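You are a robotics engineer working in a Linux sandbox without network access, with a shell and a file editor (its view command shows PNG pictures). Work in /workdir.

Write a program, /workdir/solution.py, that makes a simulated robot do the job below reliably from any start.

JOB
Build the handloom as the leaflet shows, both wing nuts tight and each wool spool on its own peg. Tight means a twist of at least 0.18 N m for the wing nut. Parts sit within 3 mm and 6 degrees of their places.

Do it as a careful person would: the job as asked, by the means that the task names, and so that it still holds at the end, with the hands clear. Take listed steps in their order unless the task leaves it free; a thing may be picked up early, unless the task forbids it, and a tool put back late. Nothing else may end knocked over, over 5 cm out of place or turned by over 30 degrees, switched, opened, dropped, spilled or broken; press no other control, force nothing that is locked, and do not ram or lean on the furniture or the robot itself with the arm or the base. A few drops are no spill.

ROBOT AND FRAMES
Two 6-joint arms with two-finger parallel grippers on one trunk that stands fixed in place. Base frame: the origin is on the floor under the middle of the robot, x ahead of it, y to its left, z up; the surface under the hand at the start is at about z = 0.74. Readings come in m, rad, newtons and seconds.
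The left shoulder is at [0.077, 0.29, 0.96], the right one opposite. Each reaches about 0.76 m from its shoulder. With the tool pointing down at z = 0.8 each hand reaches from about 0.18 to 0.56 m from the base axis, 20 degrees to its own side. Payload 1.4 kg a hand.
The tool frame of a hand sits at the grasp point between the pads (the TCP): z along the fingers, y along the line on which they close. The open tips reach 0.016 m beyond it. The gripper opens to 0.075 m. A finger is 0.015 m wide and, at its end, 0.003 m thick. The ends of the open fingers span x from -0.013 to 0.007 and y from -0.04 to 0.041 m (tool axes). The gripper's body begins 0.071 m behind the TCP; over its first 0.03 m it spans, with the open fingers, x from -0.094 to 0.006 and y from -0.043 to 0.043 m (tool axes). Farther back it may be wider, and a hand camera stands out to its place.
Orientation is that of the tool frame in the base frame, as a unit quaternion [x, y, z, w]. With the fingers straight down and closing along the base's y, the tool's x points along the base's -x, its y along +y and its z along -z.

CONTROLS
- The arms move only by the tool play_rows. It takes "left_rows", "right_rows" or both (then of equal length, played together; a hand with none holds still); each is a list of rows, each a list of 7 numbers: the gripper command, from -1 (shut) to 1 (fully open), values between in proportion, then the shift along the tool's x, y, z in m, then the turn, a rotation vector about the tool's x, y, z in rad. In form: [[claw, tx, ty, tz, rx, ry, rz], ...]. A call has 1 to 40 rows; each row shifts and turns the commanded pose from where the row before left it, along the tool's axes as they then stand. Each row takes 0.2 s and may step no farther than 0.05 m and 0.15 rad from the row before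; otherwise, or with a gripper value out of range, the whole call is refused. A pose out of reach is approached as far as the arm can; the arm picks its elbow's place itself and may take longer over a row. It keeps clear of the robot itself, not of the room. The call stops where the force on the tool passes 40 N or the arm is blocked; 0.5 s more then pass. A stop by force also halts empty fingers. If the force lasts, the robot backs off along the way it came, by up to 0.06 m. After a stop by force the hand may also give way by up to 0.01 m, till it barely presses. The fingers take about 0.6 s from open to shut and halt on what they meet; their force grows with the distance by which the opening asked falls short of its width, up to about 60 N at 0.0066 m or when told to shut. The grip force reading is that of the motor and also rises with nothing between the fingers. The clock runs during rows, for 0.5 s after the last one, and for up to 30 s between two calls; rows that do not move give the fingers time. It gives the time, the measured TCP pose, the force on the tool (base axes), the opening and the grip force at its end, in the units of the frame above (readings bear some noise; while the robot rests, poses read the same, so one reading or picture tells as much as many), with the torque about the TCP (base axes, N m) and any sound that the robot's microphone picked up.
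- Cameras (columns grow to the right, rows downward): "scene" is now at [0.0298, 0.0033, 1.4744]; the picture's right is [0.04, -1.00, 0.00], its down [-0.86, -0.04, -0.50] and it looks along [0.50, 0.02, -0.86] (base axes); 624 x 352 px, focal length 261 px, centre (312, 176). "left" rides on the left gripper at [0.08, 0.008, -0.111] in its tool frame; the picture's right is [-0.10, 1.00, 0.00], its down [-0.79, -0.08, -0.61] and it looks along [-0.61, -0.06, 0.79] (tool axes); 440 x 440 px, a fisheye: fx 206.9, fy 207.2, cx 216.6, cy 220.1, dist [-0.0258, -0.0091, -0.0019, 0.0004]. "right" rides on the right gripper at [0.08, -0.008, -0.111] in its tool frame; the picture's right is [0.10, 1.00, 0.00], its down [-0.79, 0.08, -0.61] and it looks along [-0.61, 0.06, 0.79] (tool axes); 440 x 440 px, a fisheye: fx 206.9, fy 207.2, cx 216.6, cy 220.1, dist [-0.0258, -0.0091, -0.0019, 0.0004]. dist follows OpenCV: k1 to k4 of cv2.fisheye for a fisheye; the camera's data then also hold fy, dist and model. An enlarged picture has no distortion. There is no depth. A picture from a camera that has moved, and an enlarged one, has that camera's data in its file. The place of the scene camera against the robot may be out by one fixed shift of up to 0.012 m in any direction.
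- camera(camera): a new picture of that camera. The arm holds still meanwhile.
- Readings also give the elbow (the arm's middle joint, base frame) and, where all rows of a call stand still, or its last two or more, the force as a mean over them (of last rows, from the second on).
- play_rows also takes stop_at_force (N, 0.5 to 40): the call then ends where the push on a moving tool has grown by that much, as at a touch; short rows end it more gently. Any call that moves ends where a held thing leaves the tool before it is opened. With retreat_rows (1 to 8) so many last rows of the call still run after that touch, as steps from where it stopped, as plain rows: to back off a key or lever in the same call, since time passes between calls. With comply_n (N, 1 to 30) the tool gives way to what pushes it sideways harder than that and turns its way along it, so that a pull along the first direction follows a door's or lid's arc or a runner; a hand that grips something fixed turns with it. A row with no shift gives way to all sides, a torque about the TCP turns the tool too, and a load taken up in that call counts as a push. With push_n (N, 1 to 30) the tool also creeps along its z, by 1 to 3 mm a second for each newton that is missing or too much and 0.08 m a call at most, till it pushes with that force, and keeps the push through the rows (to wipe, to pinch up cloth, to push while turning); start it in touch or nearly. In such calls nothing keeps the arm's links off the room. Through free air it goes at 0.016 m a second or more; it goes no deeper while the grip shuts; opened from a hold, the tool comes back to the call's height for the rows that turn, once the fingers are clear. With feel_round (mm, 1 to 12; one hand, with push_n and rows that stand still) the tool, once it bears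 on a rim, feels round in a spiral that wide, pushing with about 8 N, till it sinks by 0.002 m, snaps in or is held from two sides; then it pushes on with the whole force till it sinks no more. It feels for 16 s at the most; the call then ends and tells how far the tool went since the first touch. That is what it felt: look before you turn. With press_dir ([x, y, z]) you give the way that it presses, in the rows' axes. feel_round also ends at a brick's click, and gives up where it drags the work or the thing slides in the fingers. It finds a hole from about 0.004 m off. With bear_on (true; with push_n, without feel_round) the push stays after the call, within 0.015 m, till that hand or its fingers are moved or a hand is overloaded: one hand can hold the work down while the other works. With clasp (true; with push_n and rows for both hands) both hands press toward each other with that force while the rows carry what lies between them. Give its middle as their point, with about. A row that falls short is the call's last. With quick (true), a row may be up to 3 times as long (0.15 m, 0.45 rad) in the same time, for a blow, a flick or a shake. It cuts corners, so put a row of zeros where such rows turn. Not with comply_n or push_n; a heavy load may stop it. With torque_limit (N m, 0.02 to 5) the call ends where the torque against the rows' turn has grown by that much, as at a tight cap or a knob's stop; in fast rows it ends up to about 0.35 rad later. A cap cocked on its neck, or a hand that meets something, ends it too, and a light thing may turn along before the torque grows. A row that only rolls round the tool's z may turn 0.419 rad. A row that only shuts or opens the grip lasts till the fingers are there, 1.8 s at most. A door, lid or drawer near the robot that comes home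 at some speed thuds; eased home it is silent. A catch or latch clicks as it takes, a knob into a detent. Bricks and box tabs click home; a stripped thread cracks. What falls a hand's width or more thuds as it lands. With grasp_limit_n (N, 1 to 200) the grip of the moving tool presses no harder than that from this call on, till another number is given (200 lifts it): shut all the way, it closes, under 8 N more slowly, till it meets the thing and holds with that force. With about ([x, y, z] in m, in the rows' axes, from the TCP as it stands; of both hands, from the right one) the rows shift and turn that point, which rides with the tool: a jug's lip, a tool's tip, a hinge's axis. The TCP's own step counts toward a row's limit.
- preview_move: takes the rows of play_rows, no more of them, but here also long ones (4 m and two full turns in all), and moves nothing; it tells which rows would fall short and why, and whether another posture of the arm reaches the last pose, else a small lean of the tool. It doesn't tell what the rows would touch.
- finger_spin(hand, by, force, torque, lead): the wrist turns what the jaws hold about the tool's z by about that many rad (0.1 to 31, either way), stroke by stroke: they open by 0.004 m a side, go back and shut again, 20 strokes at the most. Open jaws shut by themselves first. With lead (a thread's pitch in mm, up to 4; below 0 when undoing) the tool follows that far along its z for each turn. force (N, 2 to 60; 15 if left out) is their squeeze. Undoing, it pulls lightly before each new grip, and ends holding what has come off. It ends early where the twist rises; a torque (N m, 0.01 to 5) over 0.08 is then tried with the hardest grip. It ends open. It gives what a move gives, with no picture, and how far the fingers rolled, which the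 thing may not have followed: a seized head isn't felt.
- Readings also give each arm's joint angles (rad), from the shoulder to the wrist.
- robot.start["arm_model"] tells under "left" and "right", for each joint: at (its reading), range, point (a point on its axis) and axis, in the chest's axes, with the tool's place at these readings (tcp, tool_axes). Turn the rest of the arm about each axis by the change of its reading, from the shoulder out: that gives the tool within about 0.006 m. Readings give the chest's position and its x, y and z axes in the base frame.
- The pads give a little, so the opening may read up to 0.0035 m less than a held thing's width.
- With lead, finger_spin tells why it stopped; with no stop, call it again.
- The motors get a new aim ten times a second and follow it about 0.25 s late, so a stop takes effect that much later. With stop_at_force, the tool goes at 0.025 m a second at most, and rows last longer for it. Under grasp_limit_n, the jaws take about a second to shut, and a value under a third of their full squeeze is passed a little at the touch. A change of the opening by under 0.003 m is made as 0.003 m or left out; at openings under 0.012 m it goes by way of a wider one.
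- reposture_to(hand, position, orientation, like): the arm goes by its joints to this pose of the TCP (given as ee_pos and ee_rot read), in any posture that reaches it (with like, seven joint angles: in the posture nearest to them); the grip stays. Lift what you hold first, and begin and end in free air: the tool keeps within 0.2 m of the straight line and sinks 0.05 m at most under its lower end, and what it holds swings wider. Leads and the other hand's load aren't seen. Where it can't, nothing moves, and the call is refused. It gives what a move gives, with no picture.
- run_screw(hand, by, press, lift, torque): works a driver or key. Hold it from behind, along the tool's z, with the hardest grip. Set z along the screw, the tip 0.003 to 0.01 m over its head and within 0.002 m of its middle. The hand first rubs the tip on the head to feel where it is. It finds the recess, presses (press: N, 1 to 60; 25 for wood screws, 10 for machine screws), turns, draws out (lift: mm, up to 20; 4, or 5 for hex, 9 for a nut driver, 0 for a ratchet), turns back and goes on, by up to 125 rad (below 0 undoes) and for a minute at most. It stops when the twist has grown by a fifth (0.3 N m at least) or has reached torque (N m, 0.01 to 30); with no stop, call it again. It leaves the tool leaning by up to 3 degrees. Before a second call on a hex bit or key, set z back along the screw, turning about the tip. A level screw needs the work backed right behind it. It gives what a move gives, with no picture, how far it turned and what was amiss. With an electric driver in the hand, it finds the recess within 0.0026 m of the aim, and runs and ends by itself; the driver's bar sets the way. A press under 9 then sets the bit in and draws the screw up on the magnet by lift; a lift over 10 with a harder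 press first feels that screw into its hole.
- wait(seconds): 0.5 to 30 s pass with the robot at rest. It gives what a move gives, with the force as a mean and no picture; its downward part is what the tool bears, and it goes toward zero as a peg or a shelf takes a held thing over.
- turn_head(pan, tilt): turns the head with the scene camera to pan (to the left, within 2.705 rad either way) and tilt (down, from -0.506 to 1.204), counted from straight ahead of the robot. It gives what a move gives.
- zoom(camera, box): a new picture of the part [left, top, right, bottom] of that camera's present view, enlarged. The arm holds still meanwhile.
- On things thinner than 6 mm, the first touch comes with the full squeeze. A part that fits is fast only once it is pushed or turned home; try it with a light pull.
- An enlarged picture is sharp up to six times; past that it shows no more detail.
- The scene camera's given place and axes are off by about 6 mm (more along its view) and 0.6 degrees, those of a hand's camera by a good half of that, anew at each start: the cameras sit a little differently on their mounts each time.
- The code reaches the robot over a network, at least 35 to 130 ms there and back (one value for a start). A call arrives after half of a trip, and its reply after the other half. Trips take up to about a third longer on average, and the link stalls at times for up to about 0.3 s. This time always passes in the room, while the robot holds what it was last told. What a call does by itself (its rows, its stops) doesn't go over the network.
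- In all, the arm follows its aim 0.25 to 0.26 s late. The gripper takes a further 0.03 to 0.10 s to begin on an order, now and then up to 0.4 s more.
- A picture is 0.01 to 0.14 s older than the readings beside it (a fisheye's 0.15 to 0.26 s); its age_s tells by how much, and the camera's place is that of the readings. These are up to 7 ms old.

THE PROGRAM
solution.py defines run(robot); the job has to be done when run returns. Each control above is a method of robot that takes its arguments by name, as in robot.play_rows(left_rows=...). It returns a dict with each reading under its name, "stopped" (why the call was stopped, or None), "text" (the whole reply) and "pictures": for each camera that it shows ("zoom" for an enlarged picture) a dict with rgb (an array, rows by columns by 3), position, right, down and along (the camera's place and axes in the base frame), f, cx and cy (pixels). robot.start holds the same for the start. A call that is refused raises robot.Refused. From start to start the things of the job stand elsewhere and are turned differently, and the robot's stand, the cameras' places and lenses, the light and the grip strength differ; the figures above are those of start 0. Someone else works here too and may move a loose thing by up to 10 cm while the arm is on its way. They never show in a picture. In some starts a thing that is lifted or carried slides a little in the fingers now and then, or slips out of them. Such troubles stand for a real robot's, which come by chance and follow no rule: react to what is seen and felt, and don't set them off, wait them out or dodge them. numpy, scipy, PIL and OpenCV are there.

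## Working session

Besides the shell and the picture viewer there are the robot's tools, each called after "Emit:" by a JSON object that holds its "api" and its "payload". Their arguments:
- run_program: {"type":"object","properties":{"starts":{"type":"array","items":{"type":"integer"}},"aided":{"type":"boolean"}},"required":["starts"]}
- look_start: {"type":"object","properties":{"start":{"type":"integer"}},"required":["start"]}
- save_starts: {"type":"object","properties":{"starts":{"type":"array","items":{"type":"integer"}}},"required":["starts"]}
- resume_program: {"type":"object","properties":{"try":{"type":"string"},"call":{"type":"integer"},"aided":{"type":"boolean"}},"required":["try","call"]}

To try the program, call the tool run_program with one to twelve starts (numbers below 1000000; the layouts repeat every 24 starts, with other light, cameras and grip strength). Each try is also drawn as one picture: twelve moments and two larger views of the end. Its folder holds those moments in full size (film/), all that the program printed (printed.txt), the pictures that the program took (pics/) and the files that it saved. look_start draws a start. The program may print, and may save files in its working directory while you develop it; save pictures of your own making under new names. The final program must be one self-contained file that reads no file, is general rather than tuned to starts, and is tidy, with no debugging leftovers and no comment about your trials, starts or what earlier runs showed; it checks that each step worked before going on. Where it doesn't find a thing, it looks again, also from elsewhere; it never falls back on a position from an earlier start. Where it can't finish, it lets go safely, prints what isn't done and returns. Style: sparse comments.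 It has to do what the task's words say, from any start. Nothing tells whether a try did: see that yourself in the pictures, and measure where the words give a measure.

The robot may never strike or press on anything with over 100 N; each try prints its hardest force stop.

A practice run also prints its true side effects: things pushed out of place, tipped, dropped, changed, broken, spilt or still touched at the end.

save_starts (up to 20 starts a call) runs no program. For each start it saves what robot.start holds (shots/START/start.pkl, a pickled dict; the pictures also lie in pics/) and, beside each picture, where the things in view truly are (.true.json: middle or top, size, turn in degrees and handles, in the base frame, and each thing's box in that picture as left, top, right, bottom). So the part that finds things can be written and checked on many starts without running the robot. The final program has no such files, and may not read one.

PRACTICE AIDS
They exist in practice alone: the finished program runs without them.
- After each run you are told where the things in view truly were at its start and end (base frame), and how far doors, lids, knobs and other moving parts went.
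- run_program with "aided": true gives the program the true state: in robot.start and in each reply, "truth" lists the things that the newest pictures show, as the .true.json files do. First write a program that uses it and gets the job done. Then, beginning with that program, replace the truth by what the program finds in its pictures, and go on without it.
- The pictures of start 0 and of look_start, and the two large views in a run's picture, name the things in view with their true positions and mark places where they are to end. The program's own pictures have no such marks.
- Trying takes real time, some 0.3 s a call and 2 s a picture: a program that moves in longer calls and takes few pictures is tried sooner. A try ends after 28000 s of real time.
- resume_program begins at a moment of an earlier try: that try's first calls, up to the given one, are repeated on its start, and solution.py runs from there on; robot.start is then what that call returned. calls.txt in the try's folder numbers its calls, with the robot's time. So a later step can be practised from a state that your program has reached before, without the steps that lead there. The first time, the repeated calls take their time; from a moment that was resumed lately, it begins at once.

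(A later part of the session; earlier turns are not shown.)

```bash
cd /workdir; cat src/c_vision.py src/d_arm.py
```

```text
# ---------------------------------------------------------------- pictures and model fitting

class Node:
    """A frame in the world model; it may carry a shape and ride on another node."""

    def __init__(self, name, T, shape=None, parent=None):
        self.name, self.shape, self.parent = name, shape, parent
        self.T = T

    @property
    def T(self):
        return self.local if self.parent is None else self.parent.T @ self.local

    @T.setter
    def T(self, T):
        self.local = T if self.parent is None else inv(self.parent.T) @ T

    def ride(self, parent):
        T = self.T
        self.parent = parent
        self.T = T

    def chain(self):
        return [self] + (self.parent.chain() if self.parent else [])

    @property
    def p(self):
        return self.T[:3, 3]


def camera_pose(pic):
    axes = np.c_[pic["right"], pic["down"], pic["along"]]
    return pose(pic["position"], Rotation.from_matrix(axes).as_matrix())


class View:
    """A picture, taken from the node `eye`."""

    def __init__(self, pic, eye):
        self.eye = eye
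        self.rgb = np.asarray(pic["rgb"], np.float32)
        self.f = np.array([pic["f"], pic.get("fy", pic["f"])])
        self.c = np.array([pic["cx"], pic["cy"]]) - 0.5
        self.dist = pic.get("dist")
        self.size = np.array(self.rgb.shape[1::-1])
        self.maps = {}

    def project(self, P):
        C = apply(inv(self.eye.T), P)
        if self.dist is None:
            return C[..., :2] / np.maximum(C[..., 2:], 1e-3) * self.f + self.c
        r = np.linalg.norm(C[..., :2], axis=-1, keepdims=True) + 1e-12
        a = np.arctan2(r, C[..., 2:])
        a2 = np.minimum(a, 1.3) ** 2
        return C[..., :2] / r * a * np.polyval(np.r_[self.dist[::-1], 1], a2) * self.f + self.c

    def slope(self, P):
        """Pixels and their derivative by the points' places."""
        uv = self.project(P)
        return uv, np.stack([self.project(P + e * 1e-5) - uv for e in np.eye(3)], -1) * 1e5

    def ray(self, uv):
        xy = (np.asarray(uv, float) - self.c) / self.f
        if self.dist is not None:
            r = np.linalg.norm(xy, axis=-1, keepdims=True) + 1e-12
            a = r
            for _ in range(6):
                a = r / np.polyval(np.r_[self.dist[::-1], 1], a * a)
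            xy = xy / r * np.tan(a)
        return np.concatenate([xy, np.ones_like(xy[..., :1])], -1) @ self.eye.T[:3, :3].T

    def on_level(self, uv, z):
        d = self.ray(uv)
        return self.eye.p + d * (z - self.eye.p[2]) / d[..., 2:]

    def inside(self, uv, margin=4):
        ok = ((uv > margin) & (uv < self.size - 1 - margin)).all(-1)
        if self.dist is not None:
            ok &= np.linalg.norm(uv - self.size / 2, axis=-1) < self.size[0] / 2 - 6 - margin
        return ok

    def sample(self, uv, image=None):
        uv = np.asarray(uv, np.float32)
        flat = uv.reshape(-1, 2)
        grid = np.resize(flat, ((len(flat) + 999) // 1000, 1000, 2))
        out = cv2.remap(self.rgb if image is None else image, grid, None, cv2.INTER_LINEAR,
                        borderMode=cv2.BORDER_REPLICATE)
        return out.reshape(grid.shape[0] * 1000, -1)[:len(flat)].reshape(uv.shape[:-1] + (-1,))

    def edge_map(self, slack):
        """Edge strength for eight directions, spread over `slack` pixels."""
        if slack not in self.maps:
            img = cv2.GaussianBlur(self.rgb, (0, 0), 0.9)
            level = img.mean(2) + 40
            gx, gy = (cv2.Sobel(img, cv2.CV_32F, a, 1 - a) / 8 for a in (1, 0))
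            disc = cv2.getStructuringElement(cv2.MORPH_ELLIPSE, (2 * slack + 1,) * 2)
            layers = []
            for a in np.arange(8) * np.pi / 8:
                c, s = np.float32(np.cos(a)), np.float32(np.sin(a))
                g = np.linalg.norm(gx * c + gy * s, axis=2) - 1.5 * np.linalg.norm(gy * c - gx * s, axis=2)
                g = np.tanh(np.maximum(g / level - 0.015, 0) / 0.08)
                layers.append(cv2.GaussianBlur(cv2.dilate(g, disc), (0, 0), 0.5 * slack + 0.5))
            self.maps[slack] = np.array(layers)
        return self.maps[slack]


def outline(view, nodes, blockers=(), spacing=4.0):
    """The visible edge points of nodes: per node, local points, tangents and weights."""
    out = []
    eye = view.eye.p
    for node in nodes:
        s, T = node.shape, node.T
        sight = apply(inv(T), eye) - s.P
        sight /= np.linalg.norm(sight, axis=1, keepdims=True)
        f1, f2 = (sight * s.N1).sum(1), (sight * s.N2).sum(1)
        contour = f1 * f2 < 0
        i = np.flatnonzero(contour | ((s.sharp | s.rim) & (np.minimum(f1, f2) > 0.05)))
        uv = view.project(apply(T, s.P[i]))
        length = np.linalg.norm(view.project(apply(T, s.P[i] + s.T[i])) - uv, axis=1)
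        i = i[view.inside(uv) & (s.rank[i] < length / spacing)]
        P = apply(T, s.P[i] + 3e-4 * (s.N1[i] + s.N2[i] + sight[i]))
        for other in {node, *blockers}:
            if len(i):
                back = inv(other.T)
                seen = ~other.shape.hides(apply(back, eye), apply(back, P), other.shape.grow * (other is not node))
                i, P = i[seen], P[seen]
        if len(i):
            out.append((node, s.P[i], s.T[i], np.where(contour[i] | s.rim[i], 1.0, 0.5)))
    return out


def image_edges(view, P, T):
    uv, J = view.slope(P)
    t = np.einsum("nij,nj->ni", J, T)
    t /= np.linalg.norm(t, axis=1, keepdims=True) + 1e-12
    return uv, J, t, t[:, ::-1] * [-1, 1]


def nearest_edge(view, uv, t, n, reach):
    """Offset along n, in pixels, of the best edge within reach, and how clear it is."""
    s = np.arange(-int(reach) - 3, int(reach) + 4)
    at = uv[:, None, None] + s[:, None, None] * n[:, None, None] + np.array([-1.5, 0, 1.5])[:, None] * t[:, None, None]
    line = view.sample(at).mean(2)
    g = np.linalg.norm(line[:, 2:] - line[:, :-2], axis=2) / 2
    lo, mid, hi = g[:, :-2], g[:, 1:-1], g[:, 2:]
    clear = np.tanh(np.maximum(mid / (line[:, 2:-2].mean(2) + 40) - 0.015, 0) / 0.1)
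    at = s[2:-2] + 0.5 * (hi - lo) / np.maximum(2 * mid - lo - hi, 1e-6)
    merit = ((mid >= lo) & (mid > hi)) * clear * np.exp(-0.5 * np.minimum(abs(at) / (0.7 * reach), 9) ** 2)
    pick = np.arange(len(uv)), merit.argmax(1)
    found = merit[pick] > 0.03
    return np.where(found, at[pick], 0), found * clear[pick]


def spread(xy, z, tilt, yaw):
    """Standard deviations of a pose: mm and degrees."""
    return np.array([xy * MM, xy * MM, z * MM, tilt * DEG, tilt * DEG, yaw * DEG])


def fit(views, nodes, free, blockers=(), reaches=(5, 3, 2, 1.5), trust=None):
    """Move the `free` nodes (node: deviations, or a 6 x k basis) till the nodes' edges lie on the pictures'.

    Gives, for each node, the number of its visible edge points and the share of them that match.
    """
    order = sorted(free, key=lambda n: len(n.chain()))
    basis = [np.diag(free[n]) if np.ndim(free[n]) == 1 else free[n] for n in order]
    ends = np.cumsum([0] + [b.shape[1] for b in basis])
    x = np.zeros(ends[-1])
    match = {}
    for turn, reach in enumerate(reaches):
        if turn in (0, 2):
            seen = [(v, *o) for v in views for o in outline(v, nodes, blockers)]
        if not seen:
            break
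        rows, gaps, weights, owners = [], [], [], []
        for view, node, P, T, w in seen:
            P = apply(node.T, P)
            uv, J, t, n = image_edges(view, P, T @ node.T[:3, :3].T)
            gap, clear = nearest_edge(view, uv, t, n, reach)
            g = np.einsum("ni,nij->nj", n, J)
            A = np.zeros((len(P), len(x)))
            for k, other in enumerate(order):
                sign = (other in node.chain()) - (other in view.eye.chain())
                if sign:
                    A[:, ends[k]:ends[k + 1]] = sign * np.c_[g, np.cross(P - other.p, g)] @ basis[k]
            floor = (trust or {}).get(node, 0.15 * MM) * np.linalg.norm(g, axis=1)
            rows.append(A)
            gaps.append(gap)
            weights.append(w * clear / (0.4 ** 2 + floor ** 2) / 3)
            owners.append((node, w, clear, np.maximum(1.2, 2.5 * floor)))
        A, gap, w = np.vstack(rows), np.concatenate(gaps), np.concatenate(weights)
        dx = np.zeros_like(x)
        for scale in (reach, reach, 0.6 * reach, 0.4 * reach, 0.4 * reach):
            ww = w / (1 + ((gap - A @ dx) / scale) ** 2) ** 2
            dx = np.linalg.solve(A.T @ (A * ww[:, None]) + np.eye(len(x)), A.T @ (ww * gap) - x)
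        x += dx
        for k, node in enumerate(order):
            node.T = moved(node.T, basis[k] @ dx[ends[k]:ends[k + 1]])
        sums = {}
        left = np.split(abs(gap - A @ dx), np.cumsum([len(g) for g in gaps])[:-1])
        for (node, w, clear, near), r in zip(owners, left):
            sums[node] = sums.get(node, 0) + np.array([w.sum(), w[(r < near) & (clear > 0.15)].sum()])
        match = {node: (a, b / a) for node, (a, b) in sums.items()}
    return match


def sweep(view, nodes, mover, steps, blockers=(), slack=2, about=None, most=350):
    """Try the steps (n x 6) on `mover`, about a point; score how well the nodes' edges meet the picture's."""
    seen = outline(view, nodes, blockers)
    if not seen:
        return np.zeros(len(steps))
    P = np.vstack([apply(node.T, P) for node, P, _, _ in seen])
    T = np.vstack([T @ node.T[:3, :3].T for node, _, T, _ in seen])
    w = np.concatenate([o[3] for o in seen])
    pick = np.unique(np.linspace(0, len(P) - 1, most).astype(int))
    P, T, w = P[pick], T[pick], w[pick]
    uv, J, _, n = image_edges(view, P, T)
    arm = P - (mover.p if about is None else about)
    J = np.concatenate([J, np.cross(arm[:, None], J)], 2) * (-1 if mover in view.eye.chain() else 1)
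    at = np.rint(uv + (steps @ J.reshape(-1, 6).T).reshape(len(steps), -1, 2)).astype(int).clip(0, view.size - 1)
    layer = np.rint(np.arctan2(n[:, 1], n[:, 0]) * 8 / np.pi).astype(int) % 8
    return view.edge_map(slack)[layer, at[..., 1], at[..., 0]] @ w / w.sum()


def grid(*axes):
    return np.stack(np.meshgrid(*axes, indexing="ij"), -1).reshape(-1, len(axes))


def span(half, step):
    n = int(round(half / step))
    return np.arange(-n, n + 1) * step


# ---------------------------------------------------------------- the arms

JOINTS = [0, 1, 3, 4, 5, 6]
LEVEL = np.array([0, 0, np.pi / 2, 0, np.pi / 2, 0])
FRICTION = np.array([0.007, 0.012, 0.013, 0.012, 0.008, 0.009])
FULL_GAP = 0.075


class Chain:
    """Kinematics of one arm, with a running estimate of how the true tool lies off the joint readings."""

    def __init__(self, model, chest):
        self.zero, self.points = np.array(model["at"])[JOINTS], np.array(model["point"])[JOINTS] + chest
        self.axes = np.array(model["axis"])[JOINTS]
        self.axes /= np.linalg.norm(self.axes, axis=1, keepdims=True)
        self.low, self.high = np.array(model["range"])[JOINTS].T + [[0.14], [-0.14]] * np.array([1, 1, 1, 0.3, 1, 1])
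        self.tip = pose(model["tcp"] + chest, Rotation.from_matrix(np.transpose(model["tool_axes"])).as_matrix())
        _, tip, self.points, axes = self.unfold(LEVEL)
        self.zero, self.axes, self.tip = LEVEL, np.rint(axes), pose(tip[:3, 3], np.rint(tip[:3, :3]))
        self.points[:, 1] = self.tip[1, 3] = self.points[0, 1]
        self.shoulder = np.r_[self.points[0, :2], self.points[1, 2]]
        self.wrist = np.r_[self.points[4, :2], self.points[5, 2]]
        self.mean = np.zeros(42)
        self.cov = np.eye(42)

    def unfold(self, q):
        """Each link's motion from the zero posture, the tool's pose, and the joints' places and axes."""
        links, points, axes = [pose(np.zeros(np.shape(q)[:-1] + (3,)))], [], []
        for j, (point, axis) in enumerate(zip(self.points, self.axes)):
            points.append(links[-1][..., :3, :3] @ point + links[-1][..., :3, 3])
            axes.append(links[-1][..., :3, :3] @ axis)
            links.append(links[-1] @ turned(axis, q[..., j] - self.zero[j], point))
        return links[1:], links[-1] @ self.tip, np.stack(points, -2), np.stack(axes, -2)

    def jacobian(self, q):
        _, T, points, axes = self.unfold(q)
        return np.concatenate([np.cross(axes, T[..., None, :3, 3] - points), axes], -1).swapaxes(-1, -2)

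    def joints(self, T):
        """The elbow-up posture for a tool pose as read, and the room in rad that it leaves to the nearest limit."""
        G = T @ inv(self.tip)
        W = G[..., :3, :3] @ self.wrist + G[..., :3, 3] - self.shoulder
        swing = np.arctan2(W[..., 1], W[..., 0])
        M = rot(np.multiply.outer(-swing, EZ)) @ G[..., :3, :3]
        dip = np.arctan2(-M[..., 2, 0], M[..., 0, 0])
        dip = wrap(dip - 1) + 1
        upper, fore = self.points[2] - self.points[1], self.points[3] - self.points[2]
        a, b, last = upper[2], np.hypot(fore[0], fore[2]), self.wrist[0] - self.points[3, 0]
        x = np.hypot(W[..., 0], W[..., 1]) - (self.points[1] - self.shoulder)[0] - last * np.cos(dip)
        z = W[..., 2] + last * np.sin(dip)
        span = np.hypot(x, z)
        lean = np.arctan2(x, z) - np.arccos(np.clip((a * a + span ** 2 - b * b) / (2 * a * span), -1, 1))
        droop = np.arctan2(a * np.cos(lean) - z, x - a * np.sin(lean)) + np.arctan2(fore[2], fore[0])
        q = LEVEL + np.stack([swing * self.axes[0, 2], lean, droop - lean, dip - droop,
                              np.arcsin(np.clip(M[..., 1, 0], -1, 1)) * self.axes[4, 2],
                              np.arctan2(-M[..., 1, 2], M[..., 1, 1]) * self.axes[5, 0]], -1)
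        room = np.minimum(np.minimum(q - self.low, self.high - q).min(-1), 8 * (a + b - span - 0.004))
        return q, room

    def features(self, q):
        """The tool's pose as read, and how each unknown of the error model shifts and turns it."""
        _, T, points, axes = self.unfold(q)
        p, R = T[..., :3, 3], T[..., :3, :3]
        J = np.concatenate([np.cross(axes, p[..., None, :] - points), axes], -1).swapaxes(-1, -2)
        masses = ((1.4, (points[..., 1, :] + points[..., 2, :]) / 2, 1), (1.0, (points[..., 2, :] + points[..., 3, :]) / 2, 2),
                  (0.45, points[..., 4, :], 3), (0.4, points[..., 5, :], 4), (0.6, p + R @ [-0.04, 0, -0.1], 5))
        load = sum(9.81 * m * (np.arange(6) <= j) * (axes * np.cross(EZ, at[..., None, :] - points)).sum(-1)
                   for m, at, j in masses)
        world, mount = np.zeros_like(J) + np.eye(6), np.zeros_like(J)
        world[..., :3, 3:] = -skew(p - [0.3, 0, 0.8])
        mount[..., :3, :3] = mount[..., 3:, 3:] = R
        by_joint = (np.full(6, 0.03), load * [0.005, 0.005, 0.005, 0.02, 0.02, 0.02], np.tanh(load / 0.05) * 0.005,
                    (q - [0.4, 0.5, 1.4, 0.8, 1.57, 0]) * 0.008)
        return T, np.concatenate([J * k[..., None, :] for k in by_joint]
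                                 + [world * spread(12, 5, 0.3, 0.7), mount * spread(1, 1, 0.25, 0.25),
                                    J * 0.002 + np.diag(spread(0.3, 0.3, 0, 0))], -1)

    def tool_at(self, q):
        T, F = self.features(q)
        return moved(T, F @ self.mean)

    def solve(self, T):
        """Joint readings that bring the true tool to T, and their room."""
        q, room = self.joints(T)
        for _ in range(2):
            q, room = self.joints(moved(T, -self.features(q)[1] @ self.mean))
        return q, room

    def forget(self, travel):
        """The last six unknowns hold only near one posture."""
        keep = np.r_[np.ones(36), np.full(6, np.exp(-0.1 - travel / 0.5))]
        self.mean *= keep
        self.cov = self.cov * np.outer(keep, keep) + np.diag(1 - keep ** 2 + 1e-5)

    def doubt(self, q):
        F = self.features(q)[1]
        return np.linalg.cholesky(F @ self.cov @ F.T)

    def learn(self, q, T, cov):
        """Take in that the tool was seen at T, with this covariance left."""
        read, F = self.features(q)
        before = F @ self.cov @ F.T
        gain = self.cov @ F.T @ np.linalg.inv(before)
        self.mean += gain @ (between(read, T) - F @ self.mean)
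        self.cov += gain @ (cov - before) @ gain.T


class Setback(Exception):
    """A step did not go as planned."""


class Arm(Chain):
    def __init__(self, robot, side):
        start = robot.start
        super().__init__(start["arm_model"][side], np.array(start["chest position"]))
        self.robot, self.side, self.out = robot, side, 1 if side == "left" else -1
        self.q = np.array(start["arm_model"][side]["at"])[JOINTS]
        self.gap = start[side + "_finger_gap"]
        self.claw, self.held, self.trim, self.travel = 1.0, None, np.zeros(6), 0.0
        self.aim = self.unfold(self.q)[1]
        self.mount = inv(self.aim) @ camera_pose(start["pictures"][side])
        self.tool = Node("tool", self.aim)
        self.eye = Node("camera", self.aim @ self.mount, parent=self.tool)
        self.shell = hand(self.out)
        self.body = [Node("arm", T, shape, self.tool) for shape, T, _ in self.pieces(self.q, self.gap)]
        self.tips = self.body[:2]

    def pieces(self, q, gap):
        """The arm's solids in postures q: shape, poses and the margin to keep round each."""
        links, T = self.unfold(q)[0], self.tool_at(q)
        jaws = {side: T @ pose(np.multiply.outer(side * gap / 2, EY)) for side in (1, -1)}
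        return ([(FINGERS[side][k], jaws[side], 3 * k * MM) for k in (0, 1) for side in jaws]
                + [(shape, T, 3 * MM) for shape in self.shell]
                + [(shape, link @ pose(self.shoulder), 8 * MM) for shape, link in zip(LINKS, links[1:])])

    def update(self, q):
        self.travel += norm(q - self.q)
        self.q = q
        self.tool.T = self.tool_at(q)
        for node, (_, T, _) in zip(self.body, self.pieces(q, self.gap)):
            node.T = T

    def read(self, reply):
        self.gap = reply[self.side + "_finger_gap"]
        self.reply = reply
        T = pose(reply[self.side + "_ee_pos"], Rotation.from_quat(reply[self.side + "_ee_rot"]).as_matrix())
        self.update(self.joints(T)[0])
        return reply

    def play(self, aims, **options):
        """Send the tool through poses, given as the arm reads them."""
        for first in range(0, len(aims), 40):
            rows = []
            for T in aims[first:first + 40]:
                step = inv(self.aim) @ T
                rows.append([self.claw] + step[:3, 3].tolist() + rotvec(step[:3, :3]).tolist())
                self.aim = T
            reply = self.read(self.robot.play_rows(**{self.side + "_rows": rows}, **options))
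            if reply["stopped"]:
                self.aim, self.trim = self.unfold(self.q)[1], np.zeros(6)
                return reply["stopped"]
        return None

    def sweep_through(self, path, pace=1.0):
        """Follow postures in free air."""
        aims = []
        for a, b in zip(path, path[1:]):
            T = self.unfold(np.linspace(a, b, 9))[1]
            step = between(T[:-1], T[1:])
            most = max(np.linalg.norm(step[:, :3], axis=1).max() / 0.035, np.linalg.norm(step[:, 3:], axis=1).max() / 0.11)
            aims += list(self.unfold(np.linspace(a, b, int(8 * most / pace) + 2)[1:])[1])
        self.trim = np.zeros(6)
        why = self.play(self.line(aims[0], 0.03) + aims[1:] + aims[-1:] * 2)
        if why or abs(self.q - path[-1]).max() > 0.12:
            raise Setback("the %s arm fell short: %s" % (self.side, why))

    def line(self, T, step, least=1):
        d = between(self.aim, T)
        n = max(least, int(max(norm(d[:3]) / step, norm(d[3:]) / min(8 * step, 0.12))) + 1)
        return list(moved(self.aim, np.linspace(0, d, n + 1)[1:]))

    def shiver(self, aims, sizes):
        """Add a to and fro of each joint, in units of its friction, so that it follows the mean of its aim."""
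        J = self.jacobian(self.joints(aims[-1])[0])
        ways = grid([1], *[[1, -1]] * 5) * FRICTION @ J.T
        way = ways[np.linalg.norm(ways * [1, 1, 1, 0.1, 0.1, 0.1], axis=1).argmin()]
        return list(moved(np.array(aims), np.outer(sizes * (-1) ** np.arange(len(aims)), way)))

    def aim_for(self, T):
        q, room = self.solve(T)
        if room < -0.12:
            raise Setback("out of the %s arm's reach" % self.side)
        return moved(self.unfold(q)[1], self.trim)

    def glide(self, T, step=0.012, shiver=0.0, rest=8, **options):
        """Take the true tool straight to T; with a shiver, to within a millimetre."""
        goal = self.aim_for(T)
        aims = self.line(goal, step)
        if shiver:
            aims = self.shiver(aims + [goal] * rest, np.r_[np.full(len(aims), shiver), np.linspace(shiver, 0.6, rest)])
        why = self.play(aims + [goal] * 2, **options)
        if why:
            raise Setback("the %s arm was stopped: %s" % (self.side, why))

    def jaws(self, gap, **options):
        self.claw = float(np.clip(2 * gap / FULL_GAP - 1, -1, 1))
        return self.play([self.aim] * 2, **options)

    def pictures(self, focus=None):
        """A view from the hand's camera, and an enlarged one round the focus points."""
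        pic = self.robot.camera(camera=self.side)["pictures"][self.side]
        self.update(self.joints(camera_pose(pic) @ inv(self.mount))[0])
        views = [View(pic, self.eye)]
        if focus is not None:
            uv = views[0].project(focus).clip(40, 400)
            half = np.clip(np.ptp(uv, axis=0).max() / 2 + 10, 45, 120)
            middle = ((uv.min(0) + uv.max(0)) / 2).clip(25 + half, 415 - half)
            frame = np.r_[middle - half, middle + half].astype(int).tolist()
            views.append(View(self.robot.zoom(camera=self.side, box=frame)["pictures"]["zoom"], self.eye))
        return views
```

```bash
cd /workdir; cat src/e_plan.py; cat /tmp/p.py; cat dev.py; cat dimfit.py; cat py mont.py
```

```text
# ---------------------------------------------------------------- clearance, paths and grasps

DOWN = pose(R=np.diag([-1.0, 1.0, -1.0]))
PAD = np.array([0.4, 0, 8.5]) * MM
BACK_OFF = 0.055


def clearances(pieces, obstacles, cap):
    """Distances, up to cap, by posture, piece and obstacle."""
    out = np.full((len(pieces[0][1]), len(pieces), len(obstacles)), cap)
    backs = inv(np.array([node.T for node in obstacles]))
    middles, halves = (np.array([getattr(node.shape, key) for node in obstacles]) for key in ("middle", "half"))
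    for i, (shape, T, margin) in enumerate(pieces):
        rel = backs[:, None] @ T
        at = rel[..., :3, :3] @ shape.middle + rel[..., :3, 3] - middles[:, None]
        near = (abs(at) - abs(rel[..., :3, :3]) @ shape.half - halves[:, None]).max(-1) < cap + margin
        for j in np.flatnonzero(near.any(1)):
            for rows in np.array_split(np.flatnonzero(near[j]), near[j].sum() // 60 + 1):
                P = shape.skin @ rel[j, rows, :3, :3].swapaxes(1, 2) + rel[j, rows, None, :3, 3]
                close = (abs(P - middles[j]) < halves[j] + cap + margin).all(-1)
                d = np.full(close.shape, cap + margin)
                d[close] = obstacles[j].shape.distance(P[close])
                out[rows, i, j] = np.minimum(d.min(1) - margin, cap)
    return out


def clearance(arm, Q, obstacles, cap=0.025):
    pieces = arm.pieces(Q, arm.gap)
    if arm.held:
        pieces.append((arm.held.shape, arm.tool_at(Q) @ arm.held.local, 0.0))
    return clearances(pieces, obstacles, cap).min((1, 2))


def route(arm, goal, obstacles):
    """Postures from the arm's to goal with free straight ways between them."""
    ends = np.array([arm.q, goal])
    tools = arm.tool_at(ends)
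    spare = np.minimum(clearance(arm, ends, obstacles), 0.025)

    def free(Q):
        away = np.linalg.norm(arm.tool_at(Q)[:, None, :3, 3] - tools[:, :3, 3], axis=2)
        need = np.minimum(0.02, (spare - 0.3 * abs(spare) - MM + 0.12 * away).min(1))
        return clearance(arm, Q, obstacles) > need

    rng = np.random.default_rng(0)
    for count in (0, 40, 120, 300):
        share = rng.uniform(-0.3, 1.3, (4 * count, 1)).clip(0, 1)
        T = arm.tool_at(ends[0] + share * (ends[1] - ends[0]) + rng.normal(0, count / 1500, (4 * count, 6)))
        shift = rng.normal(0, 0.02 + count / 4000, (4 * count, 3)) + rng.uniform(0, 1, (4 * count, 1)) * [-0.04, 0, 0.16]
        Q, room = arm.solve(pose(shift) @ T) if count else (ends[:0], np.zeros(0))
        Q = Q[room > 0][:count]
        Q = np.vstack([ends, Q[free(Q)] if len(Q) else Q])
        length = np.linalg.norm((Q[:, None] - Q) * [1, 1, 1, 0.6, 0.5, 0.3], axis=2) + 0.08
        checked = set()
        for _ in range(120):
            cost, before = dijkstra(length, indices=1, return_predecessors=True)
            if not np.isfinite(cost[0]):
                break
            path = [0]
            while path[-1] != 1:
                path.append(before[path[-1]])
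            for a, b in zip(path, path[1:]):
                if (a, b) not in checked and not free(np.linspace(Q[a], Q[b], int(length[a, b] / 0.025) + 2)[1:-1]).all():
                    length[a, b] = length[b, a] = np.inf
                    break
                checked.add((a, b))
            else:
                return Q[path]
    raise Setback("no free way for the %s arm" % arm.side)


class Grasps:
    """Tool poses in a part's frame, with the width between the pads and a cost."""

    def __init__(self, *families):
        rows = [(pose(np.array(point) * MM, yaw=yaw * DEG) @ turned(EY, -lean * DEG) @ DOWN @ pose(-PAD), width * MM, cost)
                for family in families for point, yaw, lean, width, cost in family]
        self.T, self.width, self.cost = (np.array(column) for column in zip(*rows))


def backed(T, way, distance):
    """Tool poses drawn back along the fingers (way 0), upward (1) or between the two."""
    d = way * EZ - (1 - way) * T[..., :3, 2]
    return pose(d / np.linalg.norm(d, axis=-1, keepdims=True) * distance) @ T


def rate(arm, tools, widths, part, height, obstacles, spare=0.012):
    """Cost of each tool pose for taking or leaving the part, which goes straight up or down by height; and the way in."""
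    def toll(alive, T, gaps, things):
        cost = np.full(len(tools), np.inf)
        rows = np.flatnonzero(alive)
        if len(rows):
            Q, room = arm.solve(T[rows].reshape(-1, 4, 4))
            room = room.reshape(len(rows), -1).min(1)
            Q, rows, room = Q.reshape(len(rows), -1, 6)[room > 0], rows[room > 0], room[room > 0]
        if len(rows):
            d = clearances(arm.pieces(Q.reshape(-1, 6), np.repeat(gaps[rows], Q.shape[1])), things, 0.012)
            d = d.reshape(len(rows), Q.shape[1], -1).min(1)
            crowd = ((1 - d / 0.012) ** 4).sum(1)
            cost[rows] = np.where(d.min(1) > 1.2 * MM, 2 * np.maximum(1 - room / 0.3, 0) ** 2 + 2 * crowd, np.inf)
        return cost

    rises = np.linspace(0, height, int(height / 0.02) + 2)
    alive = (tools[:, 2, 2] < -0.2) & (arm.joints(tools)[1] > -0.15) & (arm.joints(raised(tools, height))[1] > -0.15)
    alive = np.isfinite(toll(alive, tools[:, None], widths + spare, obstacles + [part]))
    shut = toll(alive, raised(tools[:, None], rises), widths, obstacles)
    ways = np.array([toll(np.isfinite(shut), np.stack([backed(tools, way, BACK_OFF * k) for k in (0, 0.3, 0.65, 1)], 1),
                          widths + spare, obstacles + [part]) + 0.1 * way for way in (0, 1)])
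    return (shut + ways.min(0)) / 2, ways.argmin(0)
from dev import *
class R: pass
def truth_world(things):
    S=SHAPES;rod=[t for t in things if 'rod' in t['name']][0];b=np.array(rod['centre'])-[0.075,-0.319,0.015]
    tray=Node('tray',pose(b+[0.075,0,-0.006]),S['tray'])
    W=dict(tray=tray,rim=Node('rim',tray.T,S['rim'],tray),base=Node('base',pose(b),S['base']),leaflet=Node('leaflet',pose(b+[0.285,0.015,-0.006]),S['leaflet']),stand=Node('stand',np.eye(4),STAND),table=Node('table',np.eye(4),TABLETOP))
    P=[]
    for t in things:
        n=t['name'];x,y,z=t['centre'];a=(t['yaw']+90)*DEG;z0=t['foot_top_z'][0]
        k=[k for k in ('post','lower beam','top beam','bracket','rod','spool','nut') if k in n]
        if not k: continue
        k=k[0];T=pose((x,y,z if k=='rod' else z0),yaw=a-(np.pi/2 if k=='nut' else 0))
        if k=='bracket':T=T@pose((0.017,0,0))
        node=Node(n,T,S[k]);node.kind=k;P.append(node)
    return W,P
def shot_things(s):
    th={}
    for c in ['scene','left','right']:
        for t in json.load(open(f'shots/{s}/pics/000_{c}.true.json'))['things']: th[(t['name'],tuple(t['centre']))]=t
    return list(th.values())
leans=np.arange(-20,66,7.5)
def low(z,lean): return z+2.4*abs(np.sin(2*lean*DEG))
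GR={'post':Grasps([((0,0,150),0,l,15,abs(l-25)/100) for l in np.arange(-20,81,10)]),
 'lower beam':Grasps([((0,y,low(9,l)),a,l,34,(y/90)**2) for y in range(-105,106,15) for a in (90,-90) for l in leans]),
 'top beam':Grasps([((0,y,low(6,l)),a,l,34,(y/90)**2) for y in range(-75,76,25) for a in (90,-90) for l in leans]),
 'bracket':Grasps([((0,0,low(8,l)),a,l,32,0) for a in (0,180) for l in leans],[((-47,0,low(10,l)),a,l,16,1) for a in (0,180) for l in leans]),
 'rod':Grasps([((0,y,low(-1,l)),90,l,14,(y/70)**2) for y in range(-60,61,20) for l in leans]),
 'spool':Grasps([((0,0,z),0,l,35.4,abs(z-30)/40) for z in (28,36) for l in leans]),
 'nut':Grasps([((0,0,low(7.6,l)),0,l,17,0) for l in leans])}
yaws=lambda n:turned(EZ,np.arange(n)*2*np.pi/n)
one=np.eye(4)[None]
mis=np.array([0,7,-7,14,-14,21,-21])
PICK={'post':(yaws(4),0),'lower beam':(turned(EY,mis*DEG,np.array([0,0,0.011])),(mis/12)**2),'top beam':(turned(EY,mis*DEG,np.array([0,0,0.008])),(mis/12)**2),'bracket':(one,0),'rod':((turned(EY,np.arange(-3,4)*15*DEG)[:,None]@yaws(2)).reshape(-1,4,4),0),'spool':(yaws(24),0),'nut':(yaws(2),0)}
PUT=dict(PICK,**{'lower beam':(one,0),'top beam':(one,0),'nut':(yaws(24),0)})
SL=[('post',(40,100,4),30),('post',(40,-100,4),30),('lower beam',(40,0,38),174),('bracket',(40,-100,108),104),('bracket',(40,100,108),104),('rod',(5,0,121),30),('top beam',(40,0,172),40),('nut',(40,100,202),10),('nut',(40,-100,202),10)]+[('spool',(-47,y,24),42) for y in (-99,-33,33,99)]
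def best(arm,k,part,T,table,h,obs):
    V,c=table[k];G=GR[k];tools=((T@V)[:,None]@G.T).reshape(-1,4,4)
    cost,way=rate(arm,tools,np.tile(G.width,len(V)),Node('p',T,part.shape),h,obs)
    cost=cost.reshape(len(V),-1)+np.reshape(c,(-1,1))
    return cost.min(0),cost.argmin(0)
if __name__=='__main__':
  for s in map(int,sys.argv[1:]):
    r=R();r.start=pickle.load(open(f'shots/{s}/start.pkl','rb'));arms=[Arm(r,h) for h in ('left','right')]
    W,P=truth_world(shot_things(s));todo=list(P);print('== start',s,W['base'].p);t0=time.time()
    for k,g,h in SL:
        goal=W['base'].T@pose(np.array(g)*MM);res=[];cands=[p for p in todo if p.kind==k]
        if k=='spool':cands=[p for p in cands if {-99:'orange',-33:'cream',33:'blue',99:'red'}[g[1]] in p.name]
        if not cands: print('missing',k);continue
        info=[]
        for arm in arms:
            put=None
            for p in cands:
                obs=list(W.values())+[n for n in P if n is not p]
                if put is None: put=best(arm,k,p,goal,PUT,h*MM,obs)
                pick=best(arm,k,p,p.T,PICK,0.04,obs);tot=pick[0]+put[0]+GR[k].cost;i=tot.argmin()
                res.append((tot[i],arm.side,p,i,pick[1][i],put[1][i],pick[0][i],put[0][i]));info.append('%s %.1f/%.1f'%(arm.side[0],pick[0].min(),put[0].min()))
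        c,side,p,i,a,b,ca,cb=min(res,key=lambda x:x[0]);G=GR[k].T[i]
        if np.isfinite(c):
            if c>2.5 or k=='lower beam':print('  %-10s %4d %s cost %.1f (%.1f %.1f) at %s z-dir %s v%d %d'%(k,g[1],side,c,ca,cb,(apply(G,PAD)*1e3).round(),G[:3,2],a,b))
        else: print('  %-10s %4d NONE'%(k,g[1]),info)
        p.T=goal;todo.remove(p)
    print('  %.0f s'%(time.time()-t0))
import glob, json, pickle, sys, time
for _f in sorted(glob.glob('/workdir/src/*.py')):
    exec(compile(open(_f).read(),_f,'exec'))
from PIL import Image
np.set_printoptions(precision=2,suppress=True,linewidth=170)
def load(path):
    j=json.load(open(path[:-4]+'.json')); j={k:(np.array(v) if isinstance(v,list) else v) for k,v in j.items()}
    j['rgb']=np.array(Image.open(path).convert('RGB')); return j
def draw(view,nodes,blockers=(),scale=2,spacing=3):
    im=cv2.resize(view.rgb.astype(np.uint8),None,fx=scale,fy=scale,interpolation=cv2.INTER_CUBIC)
    for node,P,T,w in outline(view,nodes,blockers,spacing):
        uv=(view.project(apply(node.T,P))+0.5)*scale-0.5
        for (u,v),k in zip(uv,w): cv2.circle(im,(int(round(u*16)),int(round(v*16))),14,(0,255,0) if k==1 else (255,0,255),-1,cv2.LINE_AA,4)
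    return im
def save(name,ims,cols=2):
    h=max(i.shape[0] for i in ims);w=max(i.shape[1] for i in ims);rows=(len(ims)+cols-1)//cols
    M=np.zeros((h*rows,w*cols,3),np.uint8)
    for k,i in enumerate(ims): M[(k//cols)*h:(k//cols)*h+i.shape[0],(k%cols)*w:(k%cols)*w+i.shape[1]]=i
    Image.fromarray(M).save('/workdir/v/'+name+'.png')
def world0(S):
    tray=Node('tray',pose((0.405,0.01,0.74)),S['tray'])
    N=[tray,Node('rim',tray.T,S['rim'],tray),Node('base',pose((0.33,0.01,0.746)),S['base']),
       Node('post0',pose((0.454,-0.19,0.747)),S['post']),Node('post1',pose((0.526,-0.19,0.747)),S['post']),
       Node('low',pose((0.528,0.01,0.754)),S['lower beam']),Node('top',pose((0.458,0.01,0.754)),S['top beam']),
       Node('rod',pose((0.405,-0.309,0.761),yaw=np.pi/2),S['rod'])]
    for x,y,a in ((0.488,0.186,-136),(0.446,0.342,96)):
        N.append(Node('br',pose((x,y,0.746),yaw=(a+90)*DEG)@pose((0.017,0,0)),S['bracket']))
    for x,y in ((0.417,0.285),(0.287,0.35),(0.527,0.345),(0.316,0.278)): N.append(Node('sp',pose((x,y,0.746)),S['spool']))
    for x,y,a in ((0.269,-0.184,97),(0.337,-0.199,-147)): N.append(Node('nut',pose((x,y,0.746),yaw=a*DEG),S['nut']))
    return N
from dev import *
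from scipy.spatial import cKDTree
def dimfit(make,D,keys,groups,iters=(3,2,1.5,1.5,1.2),sig=1.0,verbose=True):
    """groups: list of (views,nodes(with .kind),free,blockers). Joint fit of dims and poses."""
    D=dict(D);D0=dict(D)
    for reach in iters:
        S=make(D);dS={}
        for k in keys:
            S2=make({**D,k:D[k]+0.02});dS[k]={}
            for name in S:
                if len(S[name].P) and (len(S2[name].P)!=len(S[name].P) or abs(S2[name].corners-S[name].corners).max()>1e-9 or abs(np.sort(S2[name].P,0)-np.sort(S[name].P,0)).max()>1e-9):
                    a,b=S[name],S2[name]
                    j=cKDTree(b.P).query(a.P)[1];d=b.P[j]-a.P
                    t=b.T[j]/np.linalg.norm(b.T[j],axis=1,keepdims=True);d-=t*(d*t).sum(1,keepdims=True)
                    d[np.linalg.norm(d,axis=1)>1e-4]=0
                    dS[k][name]=d/0.02
        trees={n:cKDTree(s.P) for n,s in S.items() if len(s.P)}
        H=np.eye(len(keys))/sig**2;g=-np.array([D[k]-D0[k] for k in keys])/sig**2;tot=[]
        for views,nodes,free,blockers in groups:
            for n in set(nodes)|set(blockers):
                if getattr(n,'kind',None) in S:n.shape=S[n.kind]
            fit(views,nodes,free,blockers,reaches=(reach,reach))
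            order=list(free);rows=[];gaps=[];ws=[]
            for v in views:
                for node,P,T,w in outline(v,nodes,blockers,2.5):
                    i=trees[node.kind].query(P)[1];W=apply(node.T,P);R=node.T[:3,:3]
                    uv,J,t,n=image_edges(v,W,T@R.T);gap,clear=nearest_edge(v,uv,t,n,reach)
                    gg=np.einsum('ni,nij->nj',n,J)
                    A=[((dS[k][node.kind][i]@R.T)*gg).sum(1) if node.kind in dS[k] else np.zeros(len(P)) for k in keys]
                    B=[((o in node.chain())-(o in v.eye.chain()))*np.c_[gg,np.cross(W-o.p,gg)]@(np.diag(free[o]) if np.ndim(free[o])==1 else free[o]) for o in order]
                    rows.append(np.c_[np.array(A).T,np.hstack(B)]);gaps.append(gap);ws.append(w*clear/(1+(gap/(0.6*reach))**2)**2/0.5**2/3)
            if not rows: continue
            A=np.vstack(rows);r=np.concatenate(gaps);w=np.concatenate(ws);m=len(keys)
            N=A.T@(A*w[:,None]);b=A.T@(w*r);Z=np.linalg.inv(N[m:,m:]+np.eye(len(b)-m))
            H+=N[:m,:m]-N[:m,m:]@Z@N[m:,:m];g+=b[:m]-N[:m,m:]@Z@b[m:];tot.append(np.sqrt((w*r*r).sum()/w.sum()))
        dx=np.linalg.solve(H,g)
        for k,d in zip(keys,dx):D[k]=round(float(D[k]+1.3*d),3)
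        if verbose:print('rms px %.2f step %.2f'%(np.mean(tot),abs(dx).max()))
    sd=np.sqrt(np.diag(np.linalg.inv(H)))
    print(', '.join('%s=%.2f(%.2f)'%(k,D[k],s) for k,s in zip(keys,sd)))
    return D
#!/bin/bash
cd /workdir; PYTHONPATH=/workdir:$PYTHONPATH OMP_NUM_THREADS=1 OPENBLAS_NUM_THREADS=1 exec python3 "$@"
import sys
from PIL import Image
def mont(out,files,cols=2,scale=1.0):
    ims=[Image.open(f).convert('RGB') for f in files]
    ims=[i.resize((int(i.width*scale),int(i.height*scale)),Image.LANCZOS) for i in ims]
    w=max(i.width for i in ims);h=max(i.height for i in ims)
    rows=(len(ims)+cols-1)//cols
    M=Image.new('RGB',(w*cols,h*rows))
    for k,i in enumerate(ims): M.paste(i,((k%cols)*w,(k//cols)*h))
    M.save(out)
if __name__=='__main__':
    mont(sys.argv[1],sys.argv[4:],int(sys.argv[2]),float(sys.argv[3]))
```

View /workdir/start0/pics/000_scene.png

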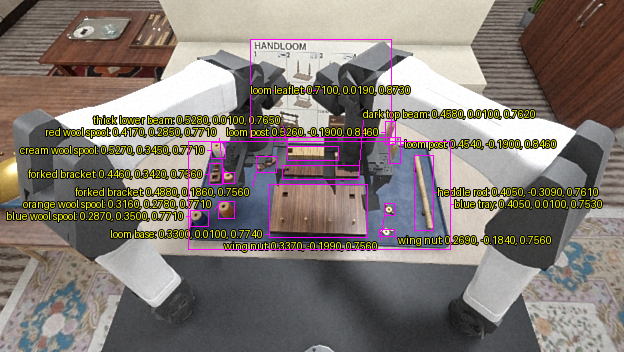

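```bash
cd /workdir; ls runs | head -100; ls v | head -150; cat solution.py; cat shots/0/pics/000_scene.true.json | head -c 3000
```

```text
002_start1
004_start0
005_start0
006_start0
007_start0
008_start0
008_start1
009_start0
010_start1
010_start14
010_start19
010_start3
011_start14
012_start0
012_start1
012_start11
012_start13
012_start17
012_start19
012_start2
012_start22
012_start3
012_start5
012_start7
012_start9
013_start0
a.png
b.png
import numpy as np, pickle
from scipy.spatial.transform import Rotation as Rot
def rot(v):
    v=np.asarray(v,float); a=np.linalg.norm(v)
    if a<1e-12: return np.eye(3)
    k=v/a; K=np.array([[0,-k[2],k[1]],[k[2],0,-k[0]],[-k[1],k[0],0]])
    return np.eye(3)+np.sin(a)*K+(1-np.cos(a))*K@K
class Arm:
    def __init__(s,m,chest=(0,0,0.96)):
        idx=[0,1,3,4,5,6]
        s.at=np.array(m['at'])[idx]; s.lo,s.hi=np.array(m['range'])[idx].T
        s.pt=np.array(m['point'])[idx]+chest; s.ax=np.array(m['axis'])[idx]; s.ax/=np.linalg.norm(s.ax,axis=1)[:,None]
        s.p0=np.array(m['tcp'])+chest; s.R0=Rot.from_matrix(np.array(m['tool_axes']).T).as_matrix()
    def fk(s,q,full=False):
        R=np.eye(3);t=np.zeros(3);P=[];A=[]
        for i in range(6):
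            P.append(R@s.pt[i]+t);A.append(R@s.ax[i])
            Ri=rot(s.ax[i]*(q[i]-s.at[i]))
            t=R@(s.pt[i]-Ri@s.pt[i])+t; R=R@Ri
        p=R@s.p0+t; R=R@s.R0
        return (p,R,np.array(P),np.array(A)) if full else (p,R)
    def ik(s,p,R,q0,it=60,lim=True):
        q=np.array(q0,float)
        for _ in range(it):
            pp,RR,P,A=s.fk(q,True)
            e=np.r_[p-pp,0.2*Rot.from_matrix(R@RR.T).as_rotvec()]
            if np.linalg.norm(e)<1e-5: break
            J=np.r_[np.cross(A,pp-P).T,0.2*A.T]
            dq=J.T@np.linalg.solve(J@J.T+1e-5*np.eye(6),e)
            dq*=min(1,0.4/np.abs(dq).max())
            q=q+dq
            if lim: q=np.clip(q,s.lo,s.hi)
        return q,np.linalg.norm(e)
DOWN=np.diag([-1.,1,-1])
def run(robot):
    log=[]
    def rec(tag,r):
        log.append((tag,r)); pickle.dump(log,open('log.pkl','wb')); return r
    rec('start',robot.start)
    def go(h,p,R):
        return robot.reposture_to(hand=h,position=list(p),orientation=list(Rot.from_matrix(R).as_quat()))
    go('left',[0.12,0.6,1.0],rot([0,0,1.2])@DOWN)
    go('right',[0.25,-0.5,1.0],DOWN)
    robot.turn_head(pan=0.0,tilt=0.75)
    H=rot([0,0,np.pi/2])@rot([0,-np.pi/2,0])@DOWN
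    go('right',[0.45,-0.3,1.15],rot([0,0,np.pi/4])@rot([0,-np.pi/2,0])@DOWN)
    def zoom(tag,P,w):
        p=robot.camera(camera='scene')['pictures']['scene']
        d=np.array(P)-p['position']; z=d@p['along']
        u,v=p['cx']+p['f']*(d@p['right'])/z, p['cy']+p['f']*(d@p['down'])/z
        h=w*352/624
        rec(tag,robot.zoom(camera='scene',box=[int(u-w/2),int(v-h/2),int(u+w/2),int(v+h/2)]))
    for spin in (45,-45,0,100,-100):
        P=np.array([0.40,0.03,1.11])
        go('right',P,H@rot([0,0,np.radians(spin)]))
        for g in ((1,-1) if abs(spin)==45 else (1,)):
            rec(('read',spin,g),robot.play_rows(right_rows=[[g,0,0,0,0,0,0]]*4))
            zoom(('tip',spin,g),P+[0,-0.04,0],104)
            zoom(('all',spin,g),P+[0,-0.13,0],260)
            rec(('own',spin,g),robot.camera(camera='right'))
    go('right',[0.45,-0.3,1.15],rot([0,0,np.pi/4])@rot([0,-np.pi/2,0])@DOWN)
    go('right',[0.4,-0.5,1.0],rot([0,-0.5,0])@DOWN)
    for g in (1,0.5,0,-0.5,-1):
        rec(('gread',g),robot.play_rows(right_rows=[[g,0,0,0,0,0,0]]*5))
        rec(('gown',g),robot.camera(camera='right'))
        rec(('gownz',g),robot.zoom(camera='right',box=[130,165,310,345]))
{"time_s": 0.0, "things": [{"name": "loom post", "centre": [0.454, -0.19, 0.846], "size": [0.026, 0.026, 0.198], "yaw": -90.0, "tilt": 0, "foot_top_z": [0.747, 0.945], "box": [389, 137, 400, 163]}, {"name": "forked bracket", "centre": [0.488, 0.186, 0.756], "size": [0.032, 0.066, 0.021], "yaw": -136.0, "tilt": 0, "foot_top_z": [0.746, 0.767], "box": [256, 156, 276, 172]}, {"name": "loom post", "centre": [0.526, -0.19, 0.846], "size": [0.026, 0.026, 0.198], "yaw": -90.0, "tilt": 0, "foot_top_z": [0.747, 0.945], "box": [385, 121, 395, 144]}, {"name": "forked bracket", "centre": [0.446, 0.342, 0.756], "size":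 [0.032, 0.066, 0.021], "yaw": 96.0, "tilt": 0, "foot_top_z": [0.746, 0.767], "box": [209, 163, 222, 184]}, {"name": "thick lower beam", "centre": [0.528, 0.01, 0.765], "size": [0.25, 0.034, 0.022], "yaw": -90.0, "tilt": 0, "foot_top_z": [0.754, 0.776], "box": [287, 146, 338, 160]}, {"name": "heddle rod", "centre": [0.405, -0.309, 0.761], "size": [0.25, 0.014, 0.014], "yaw": 0.0, "tilt": 9, "foot_top_z": [0.753, 0.769], "box": [414, 155, 433, 230]}, {"name": "dark top beam", "centre": [0.458, 0.01, 0.762], "size": [0.25, 0.034, 0.016], "yaw": -90.0, "tilt": 0, "foot_top_z": [0.754, 0.77], "box": [282, 165, 359, 179]}, {"name": "red wool spool", "centre": [0.417, 0.285, 0.771], "size": [0.037, 0.035, 0.05], "yaw": -95.0, "tilt": 0, "foot_top_z": [0.746, 0.796], "box": [223, 172, 234, 183]}, {"name": "blue wool spool", "centre": [0.287, 0.35, 0.771], "size": [0.037, 0.035, 0.05], "yaw": 112.0, "tilt": 0, "foot_top_z": [0.746, 0.796], "box": [190, 210, 208, 226]}, {"name": "cream wool spool", "centre": [0.527, 0.345, 0.771], "size": [0.037, 0.035, 0.05], "yaw": -80.0, "tilt": 0, "foot_top_z": [0.746, 0.796], "box": [211, 142, 225, 158]}, {"name": "orange wool spool", "centre": [0.316, 0.278, 0.771], "size": [0.037, 0.035, 0.05], "yaw": 155.0, "tilt": 0, "foot_top_z": [0.746, 0.796], "box": [218, 201, 234, 218]}, {"name": "wing nut", "centre": [0.269, -0.184, 0.756], "size": [0.041, 0.017, 0.02], "yaw": 97.0, "tilt": 0, "foot_top_z": [0.746, 0.766], "box": [379, 229, 394, 236]}, {"name": "wing nut", "centre": [0.337, -0.199, 0.756], "size": [0.041, 0.017, 0.02], "yaw": -147.0, "tilt": 0, "foot_top_z": [0.746, 0.766], "box": [384, 203, 394, 215]}, {"name": "loom base", "centre": [0.33, 0.01, 0.774], "size": [0.27, 0.15, 0.056], "yaw": -90.0, "tilt": 0, "foot_top_z": [0.746, 0.802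], "box": [269, 184, 367, 237]}, {"name": "blue tray", "centre": [0.405, 0.01, 0.753], "size": [0.74, 0.35, 0.027], "yaw": -90.0, "tilt": 0, "foot_top_z": [0.74, 0.767], "box": [188, 141, 450, 249]}, {"name": "loom leaflet", "centre": [0.71, 0.019, 0.873], "size": [0.42, 0.193, 0.265], "yaw": -91.0, "tilt": 0, "foot_top_z": [0.74, 1.005], "box": [250, 39, 391, 137]}]}
```

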